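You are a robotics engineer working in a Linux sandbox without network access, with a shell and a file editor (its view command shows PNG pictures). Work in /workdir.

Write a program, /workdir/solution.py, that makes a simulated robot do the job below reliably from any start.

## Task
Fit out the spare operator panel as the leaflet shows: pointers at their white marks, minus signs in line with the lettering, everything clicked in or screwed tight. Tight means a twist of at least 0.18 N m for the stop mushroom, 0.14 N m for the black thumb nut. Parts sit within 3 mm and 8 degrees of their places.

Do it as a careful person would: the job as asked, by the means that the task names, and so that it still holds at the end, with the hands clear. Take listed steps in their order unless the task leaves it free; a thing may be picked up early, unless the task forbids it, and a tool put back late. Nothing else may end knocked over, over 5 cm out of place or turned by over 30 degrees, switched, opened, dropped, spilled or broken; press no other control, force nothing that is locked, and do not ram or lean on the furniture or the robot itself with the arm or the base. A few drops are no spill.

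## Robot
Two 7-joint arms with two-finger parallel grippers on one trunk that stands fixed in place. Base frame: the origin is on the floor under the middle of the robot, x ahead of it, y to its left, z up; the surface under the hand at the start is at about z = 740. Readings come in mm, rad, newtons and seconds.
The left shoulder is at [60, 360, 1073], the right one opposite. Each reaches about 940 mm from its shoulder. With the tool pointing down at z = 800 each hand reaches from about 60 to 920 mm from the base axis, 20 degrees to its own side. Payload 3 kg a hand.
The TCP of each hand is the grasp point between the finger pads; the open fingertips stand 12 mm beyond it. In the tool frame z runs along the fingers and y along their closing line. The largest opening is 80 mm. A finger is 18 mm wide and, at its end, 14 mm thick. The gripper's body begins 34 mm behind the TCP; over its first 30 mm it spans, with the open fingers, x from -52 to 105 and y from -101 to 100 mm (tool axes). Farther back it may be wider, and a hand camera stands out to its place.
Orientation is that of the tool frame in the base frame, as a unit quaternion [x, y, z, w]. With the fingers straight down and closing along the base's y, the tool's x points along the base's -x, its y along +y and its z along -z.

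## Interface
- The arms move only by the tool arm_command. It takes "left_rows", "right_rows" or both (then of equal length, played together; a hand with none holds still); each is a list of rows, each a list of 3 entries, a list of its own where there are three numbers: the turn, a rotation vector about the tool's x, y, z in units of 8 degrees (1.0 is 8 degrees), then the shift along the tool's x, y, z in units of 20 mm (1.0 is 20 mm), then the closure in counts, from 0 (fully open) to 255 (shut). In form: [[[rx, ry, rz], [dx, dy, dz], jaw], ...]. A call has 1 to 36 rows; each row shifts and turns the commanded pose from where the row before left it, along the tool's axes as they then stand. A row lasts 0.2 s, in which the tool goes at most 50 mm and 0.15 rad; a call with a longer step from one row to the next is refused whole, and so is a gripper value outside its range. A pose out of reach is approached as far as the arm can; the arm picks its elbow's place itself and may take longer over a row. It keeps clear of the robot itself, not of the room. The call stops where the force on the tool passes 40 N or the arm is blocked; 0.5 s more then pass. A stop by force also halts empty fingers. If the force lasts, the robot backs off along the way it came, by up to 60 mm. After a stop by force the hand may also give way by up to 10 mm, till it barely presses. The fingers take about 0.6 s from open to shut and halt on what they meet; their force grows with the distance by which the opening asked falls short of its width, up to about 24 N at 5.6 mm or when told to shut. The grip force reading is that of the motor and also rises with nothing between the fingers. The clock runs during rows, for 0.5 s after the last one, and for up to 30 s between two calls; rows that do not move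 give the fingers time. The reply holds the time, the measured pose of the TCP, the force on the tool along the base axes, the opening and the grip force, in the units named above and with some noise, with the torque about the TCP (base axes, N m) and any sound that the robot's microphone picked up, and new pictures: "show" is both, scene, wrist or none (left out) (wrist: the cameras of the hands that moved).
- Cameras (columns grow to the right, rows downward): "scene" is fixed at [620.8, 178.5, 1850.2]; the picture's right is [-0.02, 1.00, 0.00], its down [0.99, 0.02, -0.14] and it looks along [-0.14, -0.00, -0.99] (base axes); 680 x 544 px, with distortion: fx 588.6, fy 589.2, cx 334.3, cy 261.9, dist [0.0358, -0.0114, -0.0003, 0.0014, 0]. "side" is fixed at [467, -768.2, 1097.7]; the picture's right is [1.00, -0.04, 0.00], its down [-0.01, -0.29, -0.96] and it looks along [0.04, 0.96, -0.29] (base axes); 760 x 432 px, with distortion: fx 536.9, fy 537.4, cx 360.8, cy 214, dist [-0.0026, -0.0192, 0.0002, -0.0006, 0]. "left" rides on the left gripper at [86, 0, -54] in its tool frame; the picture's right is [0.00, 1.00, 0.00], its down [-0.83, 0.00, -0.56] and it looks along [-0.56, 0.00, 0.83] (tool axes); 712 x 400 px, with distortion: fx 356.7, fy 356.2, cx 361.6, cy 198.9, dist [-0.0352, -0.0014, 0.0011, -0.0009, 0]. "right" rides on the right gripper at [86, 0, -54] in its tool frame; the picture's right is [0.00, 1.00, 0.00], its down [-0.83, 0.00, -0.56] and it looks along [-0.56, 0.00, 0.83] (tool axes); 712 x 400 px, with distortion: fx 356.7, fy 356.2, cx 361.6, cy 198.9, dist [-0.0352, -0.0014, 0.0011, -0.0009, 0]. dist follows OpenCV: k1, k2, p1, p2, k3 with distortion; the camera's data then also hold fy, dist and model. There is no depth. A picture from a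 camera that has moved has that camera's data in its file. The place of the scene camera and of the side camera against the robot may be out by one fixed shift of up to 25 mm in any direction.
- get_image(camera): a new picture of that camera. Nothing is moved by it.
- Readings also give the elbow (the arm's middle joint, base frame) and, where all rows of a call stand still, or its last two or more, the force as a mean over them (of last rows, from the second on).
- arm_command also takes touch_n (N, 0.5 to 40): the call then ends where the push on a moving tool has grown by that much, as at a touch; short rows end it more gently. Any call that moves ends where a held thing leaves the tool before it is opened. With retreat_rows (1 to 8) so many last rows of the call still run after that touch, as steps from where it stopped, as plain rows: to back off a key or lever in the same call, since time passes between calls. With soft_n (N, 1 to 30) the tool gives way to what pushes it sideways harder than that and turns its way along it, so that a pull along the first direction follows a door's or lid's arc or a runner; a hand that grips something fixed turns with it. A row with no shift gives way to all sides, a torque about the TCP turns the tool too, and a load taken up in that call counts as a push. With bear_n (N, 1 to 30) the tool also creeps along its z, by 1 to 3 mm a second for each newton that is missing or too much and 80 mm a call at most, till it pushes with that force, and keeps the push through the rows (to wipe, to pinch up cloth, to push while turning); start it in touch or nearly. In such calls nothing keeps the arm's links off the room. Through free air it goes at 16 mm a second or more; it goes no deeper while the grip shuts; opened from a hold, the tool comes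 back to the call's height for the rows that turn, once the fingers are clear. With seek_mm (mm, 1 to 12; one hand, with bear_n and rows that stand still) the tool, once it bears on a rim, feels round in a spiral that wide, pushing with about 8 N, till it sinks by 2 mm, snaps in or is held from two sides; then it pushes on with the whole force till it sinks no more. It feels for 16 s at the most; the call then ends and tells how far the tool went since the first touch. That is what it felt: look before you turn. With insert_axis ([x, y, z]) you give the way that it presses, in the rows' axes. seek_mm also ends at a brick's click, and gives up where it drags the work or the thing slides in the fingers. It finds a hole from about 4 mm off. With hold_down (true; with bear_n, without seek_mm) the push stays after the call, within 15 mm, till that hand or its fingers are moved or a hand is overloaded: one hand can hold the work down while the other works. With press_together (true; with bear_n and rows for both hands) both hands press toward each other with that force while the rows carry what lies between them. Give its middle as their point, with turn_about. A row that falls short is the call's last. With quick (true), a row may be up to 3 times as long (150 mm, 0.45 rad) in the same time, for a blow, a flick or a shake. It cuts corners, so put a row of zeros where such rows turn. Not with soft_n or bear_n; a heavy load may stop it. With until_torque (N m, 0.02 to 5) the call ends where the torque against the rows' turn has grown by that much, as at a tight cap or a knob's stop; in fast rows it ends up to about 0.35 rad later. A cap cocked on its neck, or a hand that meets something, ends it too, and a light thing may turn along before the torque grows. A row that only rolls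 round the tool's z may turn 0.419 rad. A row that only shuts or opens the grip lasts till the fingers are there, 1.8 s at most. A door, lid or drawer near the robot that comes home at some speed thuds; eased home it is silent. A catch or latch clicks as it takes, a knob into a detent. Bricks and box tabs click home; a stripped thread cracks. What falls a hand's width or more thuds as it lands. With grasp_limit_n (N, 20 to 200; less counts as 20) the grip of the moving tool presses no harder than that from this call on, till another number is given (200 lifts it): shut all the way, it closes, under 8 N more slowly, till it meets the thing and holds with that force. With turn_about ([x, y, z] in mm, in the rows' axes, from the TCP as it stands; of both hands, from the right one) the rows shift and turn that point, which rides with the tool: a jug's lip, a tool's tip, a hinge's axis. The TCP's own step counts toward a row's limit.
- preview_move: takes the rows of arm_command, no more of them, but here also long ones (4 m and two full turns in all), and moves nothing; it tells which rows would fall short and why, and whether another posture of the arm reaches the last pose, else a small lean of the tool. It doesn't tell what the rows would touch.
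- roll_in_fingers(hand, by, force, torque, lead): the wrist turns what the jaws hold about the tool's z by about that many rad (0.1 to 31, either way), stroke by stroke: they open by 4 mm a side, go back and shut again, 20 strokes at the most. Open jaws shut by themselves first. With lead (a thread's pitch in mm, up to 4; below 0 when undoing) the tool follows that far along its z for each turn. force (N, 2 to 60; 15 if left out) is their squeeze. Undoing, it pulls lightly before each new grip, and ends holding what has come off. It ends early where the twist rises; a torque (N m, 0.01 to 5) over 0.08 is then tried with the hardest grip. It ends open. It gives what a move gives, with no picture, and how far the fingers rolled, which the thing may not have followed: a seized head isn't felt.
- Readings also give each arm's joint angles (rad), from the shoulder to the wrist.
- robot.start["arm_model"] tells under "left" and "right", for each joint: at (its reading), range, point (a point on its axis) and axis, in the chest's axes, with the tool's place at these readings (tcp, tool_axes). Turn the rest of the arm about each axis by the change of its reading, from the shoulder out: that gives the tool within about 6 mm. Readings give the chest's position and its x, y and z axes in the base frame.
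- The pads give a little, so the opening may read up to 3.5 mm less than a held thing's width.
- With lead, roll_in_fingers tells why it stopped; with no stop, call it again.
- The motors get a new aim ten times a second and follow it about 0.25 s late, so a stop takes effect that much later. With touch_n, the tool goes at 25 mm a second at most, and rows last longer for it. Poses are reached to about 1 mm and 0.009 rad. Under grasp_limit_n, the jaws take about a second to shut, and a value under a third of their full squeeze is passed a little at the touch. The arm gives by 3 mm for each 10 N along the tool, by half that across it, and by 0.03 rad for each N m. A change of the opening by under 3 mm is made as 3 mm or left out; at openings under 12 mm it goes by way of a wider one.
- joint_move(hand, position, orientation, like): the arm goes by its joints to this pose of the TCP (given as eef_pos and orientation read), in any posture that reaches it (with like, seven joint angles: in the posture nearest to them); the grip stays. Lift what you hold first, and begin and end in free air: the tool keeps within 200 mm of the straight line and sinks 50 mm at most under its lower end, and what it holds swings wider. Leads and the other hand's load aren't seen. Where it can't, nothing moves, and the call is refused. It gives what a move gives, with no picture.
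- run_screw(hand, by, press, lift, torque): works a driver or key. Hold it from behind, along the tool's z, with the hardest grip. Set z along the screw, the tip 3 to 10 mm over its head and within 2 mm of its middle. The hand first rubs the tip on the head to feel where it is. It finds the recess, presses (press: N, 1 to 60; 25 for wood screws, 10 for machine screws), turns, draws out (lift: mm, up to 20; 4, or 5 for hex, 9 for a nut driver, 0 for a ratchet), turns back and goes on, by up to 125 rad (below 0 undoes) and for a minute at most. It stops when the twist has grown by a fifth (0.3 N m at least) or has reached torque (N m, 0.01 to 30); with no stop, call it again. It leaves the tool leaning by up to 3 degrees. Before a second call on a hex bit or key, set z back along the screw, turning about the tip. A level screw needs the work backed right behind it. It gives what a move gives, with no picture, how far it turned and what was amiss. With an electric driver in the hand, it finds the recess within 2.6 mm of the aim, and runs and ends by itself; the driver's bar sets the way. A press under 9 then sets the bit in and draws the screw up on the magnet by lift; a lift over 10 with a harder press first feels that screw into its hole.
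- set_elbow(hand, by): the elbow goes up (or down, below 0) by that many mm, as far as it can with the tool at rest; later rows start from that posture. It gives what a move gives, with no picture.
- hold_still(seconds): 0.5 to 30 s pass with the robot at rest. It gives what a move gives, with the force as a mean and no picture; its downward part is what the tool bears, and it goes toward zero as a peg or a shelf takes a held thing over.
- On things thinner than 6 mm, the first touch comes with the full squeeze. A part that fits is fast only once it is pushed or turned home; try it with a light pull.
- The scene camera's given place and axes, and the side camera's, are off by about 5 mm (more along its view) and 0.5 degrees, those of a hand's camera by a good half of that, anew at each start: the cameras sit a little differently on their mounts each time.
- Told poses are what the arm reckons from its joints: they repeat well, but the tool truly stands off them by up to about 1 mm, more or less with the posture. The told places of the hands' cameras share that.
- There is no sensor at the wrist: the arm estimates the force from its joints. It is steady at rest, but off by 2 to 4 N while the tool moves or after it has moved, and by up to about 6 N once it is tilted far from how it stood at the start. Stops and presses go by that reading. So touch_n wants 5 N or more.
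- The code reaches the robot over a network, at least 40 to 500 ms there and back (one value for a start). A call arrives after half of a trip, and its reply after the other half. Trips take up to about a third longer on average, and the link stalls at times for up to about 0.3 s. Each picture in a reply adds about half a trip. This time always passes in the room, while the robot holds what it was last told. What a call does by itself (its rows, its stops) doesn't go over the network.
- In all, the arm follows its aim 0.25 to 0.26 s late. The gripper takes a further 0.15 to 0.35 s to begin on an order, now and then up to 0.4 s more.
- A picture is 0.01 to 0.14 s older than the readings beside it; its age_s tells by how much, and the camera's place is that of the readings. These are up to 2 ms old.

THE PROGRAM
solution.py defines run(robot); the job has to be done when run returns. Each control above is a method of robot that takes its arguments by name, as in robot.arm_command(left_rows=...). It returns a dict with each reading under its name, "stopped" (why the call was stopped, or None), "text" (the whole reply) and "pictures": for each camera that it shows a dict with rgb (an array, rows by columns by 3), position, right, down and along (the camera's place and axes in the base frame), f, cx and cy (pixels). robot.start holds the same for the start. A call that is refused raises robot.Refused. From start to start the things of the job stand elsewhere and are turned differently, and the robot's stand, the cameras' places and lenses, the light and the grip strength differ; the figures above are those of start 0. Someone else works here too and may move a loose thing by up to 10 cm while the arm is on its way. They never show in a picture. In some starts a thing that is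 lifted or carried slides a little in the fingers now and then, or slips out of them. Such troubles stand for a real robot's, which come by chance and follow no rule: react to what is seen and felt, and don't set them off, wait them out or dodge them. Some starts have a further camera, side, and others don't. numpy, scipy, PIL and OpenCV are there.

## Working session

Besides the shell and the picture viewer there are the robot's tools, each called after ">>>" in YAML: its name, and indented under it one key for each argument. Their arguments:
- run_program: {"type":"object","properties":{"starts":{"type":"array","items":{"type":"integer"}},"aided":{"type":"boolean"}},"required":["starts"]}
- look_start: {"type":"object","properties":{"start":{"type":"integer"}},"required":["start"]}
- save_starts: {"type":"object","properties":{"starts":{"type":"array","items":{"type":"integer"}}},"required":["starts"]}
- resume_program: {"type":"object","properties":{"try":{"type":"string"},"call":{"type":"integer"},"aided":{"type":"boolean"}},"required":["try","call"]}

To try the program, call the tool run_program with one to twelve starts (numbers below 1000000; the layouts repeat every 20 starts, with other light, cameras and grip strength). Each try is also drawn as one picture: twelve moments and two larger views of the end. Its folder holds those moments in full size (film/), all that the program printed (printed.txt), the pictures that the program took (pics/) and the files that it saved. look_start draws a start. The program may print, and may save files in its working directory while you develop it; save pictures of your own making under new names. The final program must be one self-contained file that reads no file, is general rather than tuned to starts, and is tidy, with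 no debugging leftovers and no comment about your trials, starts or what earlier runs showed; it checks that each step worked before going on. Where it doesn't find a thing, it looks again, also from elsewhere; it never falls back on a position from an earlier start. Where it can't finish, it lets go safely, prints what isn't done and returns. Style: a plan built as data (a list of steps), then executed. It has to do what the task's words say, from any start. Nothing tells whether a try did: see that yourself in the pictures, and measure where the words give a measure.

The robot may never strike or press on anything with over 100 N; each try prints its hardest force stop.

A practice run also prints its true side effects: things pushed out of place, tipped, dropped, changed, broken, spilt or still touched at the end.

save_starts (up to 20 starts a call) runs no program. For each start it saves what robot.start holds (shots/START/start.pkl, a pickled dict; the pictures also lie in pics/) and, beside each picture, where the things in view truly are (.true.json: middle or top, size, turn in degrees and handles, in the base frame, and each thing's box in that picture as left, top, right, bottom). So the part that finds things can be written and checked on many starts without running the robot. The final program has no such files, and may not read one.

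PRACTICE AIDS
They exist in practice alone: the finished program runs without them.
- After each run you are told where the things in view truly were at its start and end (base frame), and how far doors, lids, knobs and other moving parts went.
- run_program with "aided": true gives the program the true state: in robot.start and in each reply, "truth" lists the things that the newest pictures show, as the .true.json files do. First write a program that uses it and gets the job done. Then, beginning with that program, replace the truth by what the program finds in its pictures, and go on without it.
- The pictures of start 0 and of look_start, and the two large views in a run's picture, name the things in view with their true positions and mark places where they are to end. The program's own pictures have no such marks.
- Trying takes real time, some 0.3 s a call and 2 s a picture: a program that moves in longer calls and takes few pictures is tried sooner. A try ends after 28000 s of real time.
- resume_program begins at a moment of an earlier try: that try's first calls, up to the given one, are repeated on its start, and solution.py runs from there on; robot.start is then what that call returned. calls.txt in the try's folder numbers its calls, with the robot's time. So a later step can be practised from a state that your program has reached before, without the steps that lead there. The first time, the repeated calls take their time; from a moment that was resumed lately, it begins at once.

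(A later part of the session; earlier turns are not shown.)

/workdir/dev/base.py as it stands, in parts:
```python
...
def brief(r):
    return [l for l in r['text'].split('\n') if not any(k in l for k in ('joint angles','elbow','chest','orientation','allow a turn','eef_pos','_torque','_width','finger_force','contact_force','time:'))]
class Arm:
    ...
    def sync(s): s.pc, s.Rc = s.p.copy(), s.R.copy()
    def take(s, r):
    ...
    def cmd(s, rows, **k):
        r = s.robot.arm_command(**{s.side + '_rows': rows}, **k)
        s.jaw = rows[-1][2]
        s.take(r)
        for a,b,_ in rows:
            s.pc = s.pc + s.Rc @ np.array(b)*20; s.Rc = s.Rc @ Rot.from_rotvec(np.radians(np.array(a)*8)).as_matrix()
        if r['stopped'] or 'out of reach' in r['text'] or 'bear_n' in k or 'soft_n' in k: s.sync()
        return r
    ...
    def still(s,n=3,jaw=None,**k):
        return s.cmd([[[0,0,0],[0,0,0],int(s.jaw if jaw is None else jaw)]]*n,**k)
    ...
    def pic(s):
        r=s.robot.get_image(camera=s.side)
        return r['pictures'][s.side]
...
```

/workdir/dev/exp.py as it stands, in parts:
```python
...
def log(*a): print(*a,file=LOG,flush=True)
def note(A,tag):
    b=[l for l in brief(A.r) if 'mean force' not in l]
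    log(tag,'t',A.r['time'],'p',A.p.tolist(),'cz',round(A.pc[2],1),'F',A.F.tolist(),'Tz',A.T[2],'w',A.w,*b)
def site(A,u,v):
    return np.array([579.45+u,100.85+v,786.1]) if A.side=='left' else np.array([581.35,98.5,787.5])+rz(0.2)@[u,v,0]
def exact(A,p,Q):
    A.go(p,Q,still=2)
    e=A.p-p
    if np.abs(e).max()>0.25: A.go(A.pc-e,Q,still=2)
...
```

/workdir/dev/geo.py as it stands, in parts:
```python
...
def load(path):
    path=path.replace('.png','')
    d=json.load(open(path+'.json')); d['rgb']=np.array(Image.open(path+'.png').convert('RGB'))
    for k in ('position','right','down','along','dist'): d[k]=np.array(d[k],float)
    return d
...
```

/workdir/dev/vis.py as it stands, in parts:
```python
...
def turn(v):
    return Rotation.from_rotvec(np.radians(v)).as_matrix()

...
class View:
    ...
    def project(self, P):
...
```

```bash
cd /workdir; cat > solution.py <<'EOF'
import sys; sys.path.insert(0,'/workdir/dev')
from exp import *
def run(robot):
    L, R = Arm(robot,'left'), Arm(robot,'right')
    L.jaw=60
    s=site(L,43,126)
    L.cmd([[[0,0,-2.5],[0,0,0],60]]*13); exact(L,s+[0,0,39],L.Rc); Q=L.Rc.copy()
    ang=lambda: round(np.degrees(np.arctan2(-L.R[1,0],-L.R[0,0])),1)
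    def trial(tag,tq,sg=1,n=20):
        a=ang(); r=L.cmd([[[0,0,sg*0.25],[0,0,0],L.jaw]]*n,until_torque=tq); log(tag,tq,'turned',round(a-ang(),1),'Tz',L.T[2],(r['stopped'] or '')[:90],[l for l in brief(r) if 'heard' in l])
    for tq in (0.03,0.06,0.1): trial('free',tq); trial('free back',tq,-1)
    exact(L,s+[0,0,39],Q)
    for tq in (0.1,0.15,0.2,0.25,0.3):
        L.still(1,255); trial('grip',tq); L.still(3,100)
    exact(L,s+[0,0,39],Q)
    for tq in (0.25,0.35,0.5,0.8):
        r=L.take(robot.roll_in_fingers(hand='left',by=3,lead=1.5,torque=tq)); L.sync(); note(L,'roll %.2f'%tq)
        L.pic(); exact(L,s+[0,0,39],L.Rc)
EOF
```

```text
(no output)
```

>>> resume_program:
  try: "010_start0"
  call: 61

```text
start 0: the program ran to its end; ended at 314 s after 43 calls; force stops 0; side effects: none; picture: runs/013_start0/film.png
truly, at the start (base frame, mm): stop collar middle [593.0, 541.0, 745.0], turned 73.0 degrees; scale ring middle [664.0, -142.0, 744.0], turned 110.0 degrees; hand feed wheel middle [689.0, -234.0, 748.0], turned -121.0 degrees; green lamp lens middle [783.0, 421.0, 751.0], turned 11.0 degrees; orange lamp lens middle [399.0, 171.0, 751.0], turned -114.0 degrees; red lamp lens middle [698.0, 217.0, 751.0], turned -86.0 degrees; green push button middle [622.0, 435.0, 753.0], turned -144.0 degrees; red push button middle [426.0, 296.0, 753.0], turned -118.0 degrees; white push button middle [737.0, 350.0, 753.0], turned 147.0 degrees; blue push button middle [427.0, 96.0, 753.0], turned 86.0 degrees; pointer knob middle [313.0, 411.0, 749.0], turned 0.0 degrees; pointer knob middle [532.0, 393.0, 749.0], turned -77.0 degrees; pointer knob middle [486.0, -191.0, 749.0], turned 162.0 degrees; white plus keycap middle [797.0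, -164.0, 750.0], turned -85.0 degrees; yellow minus keycap middle [420.0, -51.0, 750.0], turned -161.0 degrees; yellow minus keycap middle [712.0, -2.0, 750.0], turned 47.0 degrees
truly, at the end (base frame, mm): stop collar middle [623.0, 227.0, 791.0], turned 73.0 degrees; scale ring middle [664.0, -142.0, 744.0], turned 110.0 degrees; hand feed wheel middle [689.0, -234.0, 748.0], turned -121.0 degrees; green lamp lens middle [783.0, 421.0, 751.0], turned 11.0 degrees; orange lamp lens middle [399.0, 171.0, 751.0], turned -114.0 degrees; red lamp lens middle [698.0, 217.0, 751.0], turned -86.0 degrees; green push button middle [622.0, 435.0, 753.0], turned -144.0 degrees; red push button middle [426.0, 296.0, 753.0], turned -118.0 degrees; white push button middle [737.0, 350.0, 753.0], turned 147.0 degrees; blue push button middle [427.0, 96.0, 753.0], turned 86.0 degrees; pointer knob middle [313.0, 411.0, 749.0], turned 0.0 degrees; pointer knob middle [532.0, 393.0, 749.0], turned -77.0 degrees; pointer knob middle [486.0, -191.0, 749.0], turned 162.0 degrees; white plus keycap middle [797.0, -164.0, 750.0], turned -85.0 degrees; yellow minus keycap middle [420.0, -51.0, 750.0], turned -161.0 degrees; yellow minus keycap middle [712.0, -2.0, 750.0], turned 47.0 degrees
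```

```bash
cd /workdir; cat runs/013*/log.txt
```

```text
free 0.03 turned 3.0 Tz -0.11 stopped in row 4 (left hand): the torque grew by the amount asked; the commanded pose is n []
free back 0.03 turned -22.0 Tz -0.12 stopped in row 14 (left hand): the torque grew by the amount asked; the commanded pose is  []
free 0.06 turned 40.1 Tz -0.29  []
free back 0.06 turned -39.9 Tz 0.06  []
free 0.1 turned 40.3 Tz -0.15  []
free back 0.1 turned -39.8 Tz -0.12  []
grip 0.1 turned 0.7 Tz -0.04 stopped in row 2 (left hand): the torque grew by the amount asked; the commanded pose is n []
grip 0.15 turned 0.6 Tz -0.33 stopped in row 2 (left hand): the torque grew by the amount asked; the commanded pose is n []
grip 0.2 turned 0.7 Tz -0.24 stopped in row 2 (left hand): the torque grew by the amount asked; the commanded pose is n []
grip 0.25 turned 0.7 Tz -0.15 stopped in row 2 (left hand): the torque grew by the amount asked; the commanded pose is n []
grip 0.3 turned 0.9 Tz -0.19 stopped in row 2 (left hand): the torque grew by the amount asked; the commanded pose is n []
roll 0.25 t 264.1 p [622.1, 227.1, 824.9] cz 824.9 F [-1.0, -0.4, -0.1] Tz -0.12 w 59.8 fingers rolled: 0.017 strokes: 2 stopped: the twist at the wrist rose to the torque asked for
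roll 0.35 t 280.9 p [623.3, 225.8, 824.7] cz 824.7 F [-0.7, 0.5, 0.0] Tz 0.01 w 58.8 fingers rolled: 0.017 strokes: 2 stopped: the twist at the wrist rose to the torque asked for
roll 0.50 t 297.2 p [622.5, 226.6, 825.5] cz 825.5 F [0.0, 0.0, 0.1] Tz 0.01 w 58.8 fingers rolled: 0.017 strokes: 2 stopped: the twist at the wrist rose to the torque asked for
roll 0.80 t 310.9 p [623.6, 224.3, 825.1] cz 825.1 F [-0.4, -0.5, -0.1] Tz -0.08 w 59.0 fingers rolled: 3.002 strokes: 2
```

```bash
cd /workdir
cat > dev/p1.py <<'EOF'
import sys; sys.path.insert(0,'/workdir/dev')
from geo import *
from vis import *
HOLES=[(-60,135,11.75,0),(-60,87,11.75,0),(-60,39,11.75,0),(-60,-9,11.75,0),(53,62,8.7,0),(53,22,8.7,0),(53,-18,8.7,0),(67,-112,7.8,1),(37,-142,7.8,1),(37,-82,7.8,1),(7,-112,7.8,1)]
def flat(view,origin,yaw,us,vs):
    U,V=np.meshgrid(us,vs,indexing='ij')
    P=np.stack([U,V,0*U],-1)@turn([0,0,yaw]).T+origin
    return view.project(P).astype(np.float32)
def find_panel(view,guess,yaws,span,step):
    us=np.arange(-95-span,95+span,step); vs=np.arange(-175-span,175+span,step)
    U,V=np.meshgrid(us[us<95-span]+span,vs[vs<175-span]+span,indexing='ij')
    T=np.zeros(U.shape,np.float32)
    for u,v,r,sq in HOLES:
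        d=np.maximum(abs(U-u),abs(V-v)) if sq else np.hypot(U-u,V-v)
        T+=(d<r)/(d<r).sum()-((d>r+1)&(d<r+6))/((d>r+1)&(d<r+6)).sum()
    g=view.rgb.max(2).astype(np.float32); g=np.clip(1-g/(cv2.medianBlur(view.rgb.max(2),61)+4.0),0,0.6).astype(np.float32)/0.6
    best=(-1,)
    for yaw in yaws:
        S=cv2.matchTemplate(cv2.remap(g,flat(view,guess,yaw,us,vs),None,cv2.INTER_LINEAR),T,cv2.TM_CCORR)/len(HOLES)
        i,j=np.unravel_index(S.argmax(),S.shape)
        if S[i,j]>best[0]: best=(S[i,j],guess+turn([0,0,yaw])@[i*step-span,j*step-span,0],yaw)
    return best
if __name__=='__main__':
    import collections; rel=collections.defaultdict(list); PP=[]
    for s in range(20):
        r=[find_panel(View(load('/workdir/shots/%d/pics/000_%s.png'%(s,c))),np.array([620,50,786.]),[-3,0,3],250,2) for c in ('left','right','scene')]
        b=max(r[:2],key=lambda a:a[0]); PP.append(b[1]); far=[]
        for t in json.load(open('/workdir/shots/%d/pics/000_scene.true.json'%s))['things']:
            d=np.array(t['centre'][:2])-b[1][:2]; gap=np.linalg.norm(np.maximum(abs(d)-[85,165],0)); n=t['name'].split()[-1]; rel[n].append([*d,gap])
            m=min(np.hypot(t['centre'][0]-60,t['centre'][1]-y) for y in (360,-360))
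            if m>780: far.append((n,int(m)))
        print(s,[round(float(a[0]),2) for a in r],b[1][:2],b[2],far)
    for k,v in rel.items(): v=np.array(v); print(k,v.min(0).round(),v.max(0).round(),np.sort(v[:,2])[:8].round())
    np.save('/workdir/dev/panels.npy',PP)
EOF
python3 dev/p1.py
```

```text
0 [0.83, 0.77, 0.82] [576. 104.] 0 []
1 [0.65, 0.78, 0.47] [628.   4.] 0 [('wheel', 814)]
2 [0.84, 0.76, 0.81] [634.  48.] 0 [('lens', 800), ('knob', 793)]
3 [0.65, 0.78, 0.84] [632.  48.] 0 []
4 [0.23, 0.54, 0.72] [582. -52.] 0 []
5 [0.83, 0.81, 0.8] [ 576. -104.] 0 []
6 [0.5, 0.53, 0.33] [628. -48.] 0 [('lens', 790)]
7 [0.85, 0.76, 0.6] [576.  52.] 0 []
8 [0.7, 0.77, 0.74] [580.  -4.] 0 []
9 [0.23, 0.47, 0.79] [580.  -2.] 0 []
10 [0.84, 0.53, 0.73] [624.   4.] 0 [('keycap', 806)]
11 [0.78, 0.54, 0.79] [580.   4.] 0 []
12 [0.59, 0.52, 0.77] [ 580. -102.] 0 []
13 [0.81, 0.74, 0.81] [628.  -2.] 0 [('collar', 780)]
14 [0.68, 0.37, 0.63] [580.  50.] 0 []
15 [0.82, 0.45, 0.81] [734.  50.] 0 [('ring', 813), ('wheel', 876), ('lens', 803), ('lens', 870), ('button', 869)]
16 [0.22, 0.68, 0.84] [576. -54.] 0 []
17 [0.86, 0.68, 0.77] [630. -50.] 0 [('collar', 781), ('lens', 801)]
18 [0.78, 0.59, 0.59] [628.  48.] 0 [('lens', 800)]
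19 [0.62, 0.76, 0.73] [628.  -8.] 0 [('button', 795)]
collar [-251.  -33.   33.] [176. 480. 315.] [33. 39. 45. 50. 51. 63. 67. 71.]
ring [-224. -402.   42.] [219. -53. 272.] [42. 51. 56. 61. 79. 81. 88. 91.]
wheel [-213. -391.   39.] [165.   0. 226.] [39. 59. 68. 75. 80. 85. 88. 93.]
lens [-292.  -62.   21.] [224. 440. 278.] [21. 29. 33. 33. 37. 42. 53. 55.]
button [-295.  -41.   28.] [195. 450. 285.] [28. 30. 33. 37. 38. 46. 51. 54.]
knob [-278. -385.   33.] [219. 484. 319.] [33. 39. 44. 45. 48. 57. 59. 60.]
keycap [-272. -480.   25.] [221.  50. 315.] [25. 33. 33. 34. 39. 42. 44. 46.]
```

```bash
cd /workdir; ls; ls dev
```

```text
dev
pics
runs
shots
solution.py
start0
__pycache__
base.py
cal0.npy
cal0.py
crop.py
exp.py
fitshape.py
geo.py
mont.py
p1.py
panel0.py
panels.npy
vis.py
```

```bash
cd /workdir/dev; cat base.py; cat vis.py; cat fitshape.py
```

```text
import numpy as np, cv2, pickle, time
from scipy.spatial.transform import Rotation as Rot

DOWN = np.diag([-1.0, 1.0, -1.0])
def rz(a): return Rot.from_euler('z', a, degrees=True).as_matrix()
def ry(a): return Rot.from_euler('y', a, degrees=True).as_matrix()
def rx(a): return Rot.from_euler('x', a, degrees=True).as_matrix()
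def brief(r):
    return [l for l in r['text'].split('\n') if not any(k in l for k in ('joint angles','elbow','chest','orientation','allow a turn','eef_pos','_torque','_width','finger_force','contact_force','time:'))]
class Arm:
    def __init__(s, robot, side):
        s.robot, s.side = robot, side
        s.take(robot.start); s.sync()
        s.jaw = 0 if s.w>78 else 255
    def sync(s): s.pc, s.Rc = s.p.copy(), s.R.copy()
    def take(s, r):
        s.r = r
        s.p = np.array(r[s.side + '_eef_pos'], float)
        s.R = Rot.from_quat(r[s.side + '_orientation']).as_matrix()
        s.F = np.array(r[s.side + '_contact_force'], float)
        s.T = np.array(r[s.side + '_torque'], float)
        s.w = r[s.side + '_width']
        s.q = np.array(r[s.side + '_joint angles'])
        return r
    def rows(s, p0, R0, p1, R1, step=45, turn=0.14, jaw=None, n=None):
        rv = Rot.from_matrix(R0.T @ R1).as_rotvec()
        n = n or max(1, int(np.ceil(max(np.linalg.norm(p1 - p0) / step, np.linalg.norm(rv) / turn))))
        out = []
        for i in range(n):
            Ri = R0 @ Rot.from_rotvec(rv * i / n).as_matrix()
            out.append([(np.degrees(rv / n) / 8).tolist(), (Ri.T @ (p1 - p0) / n / 20).tolist(), int(s.jaw if jaw is None else jaw)])
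        return out
    def cmd(s, rows, **k):
        r = s.robot.arm_command(**{s.side + '_rows': rows}, **k)
        s.jaw = rows[-1][2]
        s.take(r)
        for a,b,_ in rows:
            s.pc = s.pc + s.Rc @ np.array(b)*20; s.Rc = s.Rc @ Rot.from_rotvec(np.radians(np.array(a)*8)).as_matrix()
        if r['stopped'] or 'out of reach' in r['text'] or 'bear_n' in k or 'soft_n' in k: s.sync()
        return r
    def go(s, p, R=None, step=45, turn=0.14, jaw=None, still=0, **k):
        p = np.array(p, float); R = s.Rc if R is None else R
        rows = s.rows(s.pc, s.Rc, p, R, step, turn, jaw)
        rows += [[[0,0,0],[0,0,0],rows[-1][2]]]*still
        while len(rows) > 36:
            s.cmd(rows[:36]); rows = rows[36:]
        return s.cmd(rows, **k)
    def still(s,n=3,jaw=None,**k):
        return s.cmd([[[0,0,0],[0,0,0],int(s.jaw if jaw is None else jaw)]]*n,**k)
    def jm(s,p,Q,like=None):
        k={} if like is None else {'like':list(map(float,like))}
        r=s.take(s.robot.joint_move(hand=s.side,position=list(map(float,p)),orientation=Rot.from_matrix(Q).as_quat().tolist(),**k)); s.sync(); return r
    def err(s, p=None, R=None):
        p=s.pc if p is None else p; R=s.Rc if R is None else R
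        return np.round(s.p - p, 1).tolist(), np.round(np.degrees(Rot.from_matrix(s.R @ R.T).as_rotvec()), 2).tolist()
    def say(s,tag=''):
        print(tag,'t',s.r['time'],'p',s.p.tolist(),'e',*s.err(),'F',s.F.tolist(),'T',s.T.tolist(),'w',s.w,s.r[s.side+'_finger_force'],*brief(s.r))
    def pic(s):
        r=s.robot.get_image(camera=s.side)
        return r['pictures'][s.side]
CAM = np.array([86., 0, -54])
def look_pose(target, dist, yaw=0, pitch=0):
    """tool pose whose camera looks at target from dist; pitch 0 = tool straight down"""
    R = rz(yaw) @ ry(-pitch) @ DOWN
    al = R @ np.array([-0.5626, 0, 0.8267])
    return np.array(target, float) - al * dist - R @ CAM, R
import numpy as np, cv2
from scipy.spatial.transform import Rotation
from scipy.ndimage import map_coordinates

def turn(v):
    return Rotation.from_rotvec(np.radians(v)).as_matrix()

LENS_AT = np.array([86.0, 0.0, -54.0])
LENS_AXES = np.array([[0, 1, 0], [-0.8267, 0, -0.5626], [-0.5626, 0, 0.8267]])

class View:
    def __init__(self, pic, mount=np.zeros(6)):
        self.pic = pic
        self.rgb = pic['rgb']
        u, _, v = np.linalg.svd(np.array([pic['right'], pic['down'], pic['along']], float))
        told = u @ v
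        self.tool_R = told.T @ LENS_AXES
        self.tool_p = np.array(pic['position'], float) - self.tool_R @ LENS_AT
        self.eye = np.array(pic['position'], float) + self.tool_R @ mount[:3]
        self.axes = turn(mount[3:]) @ told
        self.K = np.array([[pic['f'], 0, pic['cx']], [0, pic['fy'], pic['cy']], [0, 0, 1]], float)
        self.dist = np.array(pic['dist'], float)
        self._log = None
    @property
    def log(self):
        if self._log is None:
            self._log = cv2.GaussianBlur(np.sqrt(self.rgb.astype(np.float32) + 4), (0, 0), 0.7)
        return self._log
    def project(self, P):
        q = (np.asarray(P, float) - self.eye) @ self.axes.T
        z = np.maximum(q[..., 2], 1.0)
        x, y = np.clip(q[..., 0] / z, -2, 2), np.clip(q[..., 1] / z, -2, 2)
        k1, k2, p1, p2, k3 = self.dist
        r2 = np.minimum(x * x + y * y, 2.0)
        g = 1 + r2 * (k1 + r2 * (k2 + r2 * k3))
        return np.stack([self.K[0, 0] * (x * g + 2 * p1 * x * y + p2 * (r2 + 2 * x * x)) + self.K[0, 2],
                         self.K[1, 1] * (y * g + p1 * (r2 + 2 * y * y) + 2 * p2 * x * y) + self.K[1, 2]], -1)
    def on_level(self, uv, z):
        uv = np.asarray(uv, float)
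        n = cv2.undistortPoints(uv.reshape(-1, 1, 2), self.K, self.dist).reshape(uv.shape)
        d = np.concatenate([n, np.ones(n.shape[:-1] + (1,))], -1) @ self.axes
        return self.eye + d * ((z - self.eye[2]) / np.minimum(d[..., 2], -1e-3))[..., None]

def ring(r, z, corner=None, n=32):
    a = (np.arange(n) + 0.5) * 2 * np.pi / n
    c = np.c_[np.cos(a), np.sin(a)]
    xy = c * r if corner is None else np.sign(c) * (r - corner) + c * corner
    return np.c_[xy, np.full(n, z)]

def layer(colour, *profile, corner=None):
    return colour, np.vstack([ring(r, z, corner) for r, z in profile])

def bar(colour, x0, x1, y0, y1, z):
    return colour, np.array([[x0, y0, z], [x1, y0, z], [x1, y1, z], [x0, y1, z]], float)

def faces(view, shape, p, R):
    """convex pieces from far to near: colour, outline in space, outline in the picture"""
    level = (view.eye - p) @ R[:, 2]
    def order(piece):
        lo, hi = piece[1][:, 2].min(), piece[1][:, 2].max()
        return -max(lo - level, level - hi, 0)
    out = []
    for colour, pts in sorted(shape, key=order):
        P = pts @ R.T + p
        uv = view.project(P)
        k = cv2.convexHull(uv.astype(np.float32), returnPoints=False)[:, 0]
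        out.append((colour, P[k], uv[k]))
    return out

COLOURS = ['none', 'black', 'white', 'steel', 'red', 'orange', 'yellow', 'green', 'blue', 'hole']
def paint(pieces, origin, size, zoom=1):
    img = np.zeros((size[1] * zoom, size[0] * zoom), np.uint8)
    for colour, _, uv in pieces:
        cv2.fillConvexPoly(img, np.round(((uv - origin + 0.5) * zoom - 0.5) * 16).astype(np.int32), COLOURS.index(colour), cv2.LINE_8, 4)
    return img

def model_edges(view, shape, p, R, hidden=None):
    pieces = faces(view, shape, p, R)
    alluv = np.vstack([f[2] for f in pieces])
    origin = np.floor(alluv.min(0)) - 4
    size = np.minimum(np.ceil(alluv.max(0) - origin) + 4, 900).astype(int)
    zoom = 3
    ids = np.zeros((size[1] * zoom, size[0] * zoom), np.uint8)
    for i, (_, _, uv) in enumerate(pieces):
        cv2.fillConvexPoly(ids, np.round(((uv - origin + 0.5) * zoom - 0.5) * 16).astype(np.int32), i + 1, cv2.LINE_8, 4)
    names = np.array(['none'] + [f[0] for f in pieces])
    def at(uv):
        k = np.clip(np.round((uv - origin + 0.5) * zoom - 0.5).astype(int), 0, size * zoom - 1)
        return ids[k[:, 1], k[:, 0]]
    Ps, Ns, Ws = [], [], []
    for i, (colour, P, uv) in enumerate(pieces):
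        P, uv = np.vstack([P, P[:1]]), np.vstack([uv, uv[:1]])
        s = np.r_[0, np.cumsum(np.linalg.norm(np.diff(uv, axis=0), axis=1))]
        t = np.arange(1.0, s[-1], 2.5)
        if len(t) < 3:
            continue
        along = lambda A, t: np.stack([np.interp(t % s[-1], s, a) for a in A.T], -1)
        d = along(uv, t + 1) - along(uv, t - 1)
        n = np.c_[d[:, 1], -d[:, 0]] / np.linalg.norm(d, axis=1)[:, None]
        q = along(uv, t)
        inner, outer = at(q - 0.8 * n), at(q + 0.8 * n)
        ok = (inner == i + 1) & (outer < i + 1) & (names[outer] != colour)
        Ps.append(along(P, t)[ok]); Ns.append(n[ok]); Ws.append(np.where(outer[ok] == 0, 1.0, 0.6))
    P, N, W = np.vstack(Ps), np.vstack(Ns), np.concatenate(Ws)
    uv = view.project(P)
    h, w = view.rgb.shape[:2]
    ok = (uv.min(1) > 5) & (uv[:, 0] < w - 6) & (uv[:, 1] < h - 6)
    if hidden is not None:
        k = np.clip(np.round(uv).astype(int), 0, [w - 1, h - 1])
        ok &= ~hidden[k[:, 1], k[:, 0]]
    return P[ok], N[ok], W[ok]

def nearest_edges(view, uv, n, reach):
    t = np.arange(-reach - 1, reach + 1.01, 0.5)
    q = (uv[:, None] + n[:, None] * t[None, :, None]).astype(np.float32)
    side = (n[:, None, ::-1] * [1, -1]).astype(np.float32)
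    prof = sum(cv2.remap(view.log, q + k * side, None, cv2.INTER_LINEAR, borderMode=cv2.BORDER_REPLICATE) for k in (-1, 0, 1)) / 3
    g = np.linalg.norm(prof[:, 2:] - prof[:, :-2], axis=2)
    t = t[1:-1]
    peak = (g[:, 1:-1] >= g[:, 2:]) & (g[:, 1:-1] >= g[:, :-2])
    score = np.where(peak, np.minimum(g[:, 1:-1], 1.0 + 0.3 * g[:, 1:-1]) * np.exp(-0.5 * (t[1:-1] / reach) ** 2 * 2), 0)
    k = score.argmax(1) + 1
    i = np.arange(len(k))
    a, b, c = g[i, k - 1], g[i, k], g[i, k + 1]
    off = t[k] + 0.25 * (a - c) / np.minimum(a - 2 * b + c, -1e-6)
    strength = np.where(score.max(1) > 0, b, 0)
    return uv + n * np.clip(off, -reach, reach)[:, None], strength
import sys,glob; sys.path.insert(0,'/workdir/dev')
from geo import *
from vis import *
X0=np.load('/workdir/dev/cal0.npy')
def V(path): return View(load(path),X0[:6] if 'left' in path else X0[6:12])
def fingers(view,w):
    m=np.zeros(view.rgb.shape[:2],np.uint8)
    for s in (1,-1):
        for box in ([(w/2-0.5,w/2+15,-6.5),(w/2-0.5,w/2+15,12.5)],[(w/2+8,w/2+16,-6),(w/2+15,w/2+28,-22),(w/2+15,w/2+28,-36)]):
            P=np.array([[x,s*y,z] for a,b,z in box for y in (a,b) for x in (-10,10)])@view.tool_R.T+view.tool_p
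            cv2.fillConvexPoly(m,cv2.convexHull(view.project(P).round().astype(np.int32)),1)
    return cv2.dilate(m,np.ones((5,5)))>0
def fit(build,x0,sig,views,hid=None,reaches=(8,6,4,3,2,2,1.5,1.5)):
    """build(x,k)->shape,p,R for view k"""
    x=np.array(x0,float); sig=np.array(sig,float)
    for reach in reaches:
        A=[];b=[]
        for k,v in enumerate(views):
            sh,p,R=build(x,k)
            P,N,W=model_edges(v,sh,p,R,None if hid is None else hid[k])
            uv=v.project(P); e,st=nearest_edges(v,uv,N,reach)
            allp=lambda x:(lambda sh,p,R:np.vstack([q@R.T+p for _,q in sh]))(*build(x,k))
            a0=allp(x); d=np.linalg.norm(P[:,None]-a0[None],axis=2); near=d.argmin(1)
            J=np.stack([((v.project(P+(allp(x+np.eye(len(x))[j]*0.05)-a0)[near])-uv)*N).sum(1)/0.05 for j in range(len(x))],1)
            r=((e-uv)*N).sum(1); w=W*np.clip(st/0.6,0,1)/(1+(r/(0.35*reach))**2)
            A.append(J*w[:,None]);b.append(r*w)
        A=np.vstack(A+[np.diag(1/sig)]);b=np.concatenate(b+[(np.array(x0)-x)/sig])
        x=x+np.linalg.lstsq(A,b,rcond=None)[0]
    return x
def draw(v,sh,p,R,hid=None,size=300,gamma=0.6):
    P,N,W=model_edges(v,sh,p,R,hid); uv=v.project(P); a=np.vstack([f[2] for f in faces(v,sh,p,R)]); c=(a.min(0)+a.max(0))/2; half=(a.max(0)-a.min(0)).max()*0.62; sc=size/2/half
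    M=np.array([[-sc,0,(c[0]+half)*sc],[0,-sc,(c[1]+half)*sc]])
    m=cv2.warpAffine(v.rgb,M,(size,size),flags=cv2.INTER_CUBIC); m=(255*(m/255.)**gamma).astype(np.uint8)
    for q in uv@M[:,:2].T+M[:,2]: cv2.circle(m,(int(q[0]*16),int(q[1]*16)),10,(0,255,0),-1,cv2.LINE_AA,4)
    return m
```

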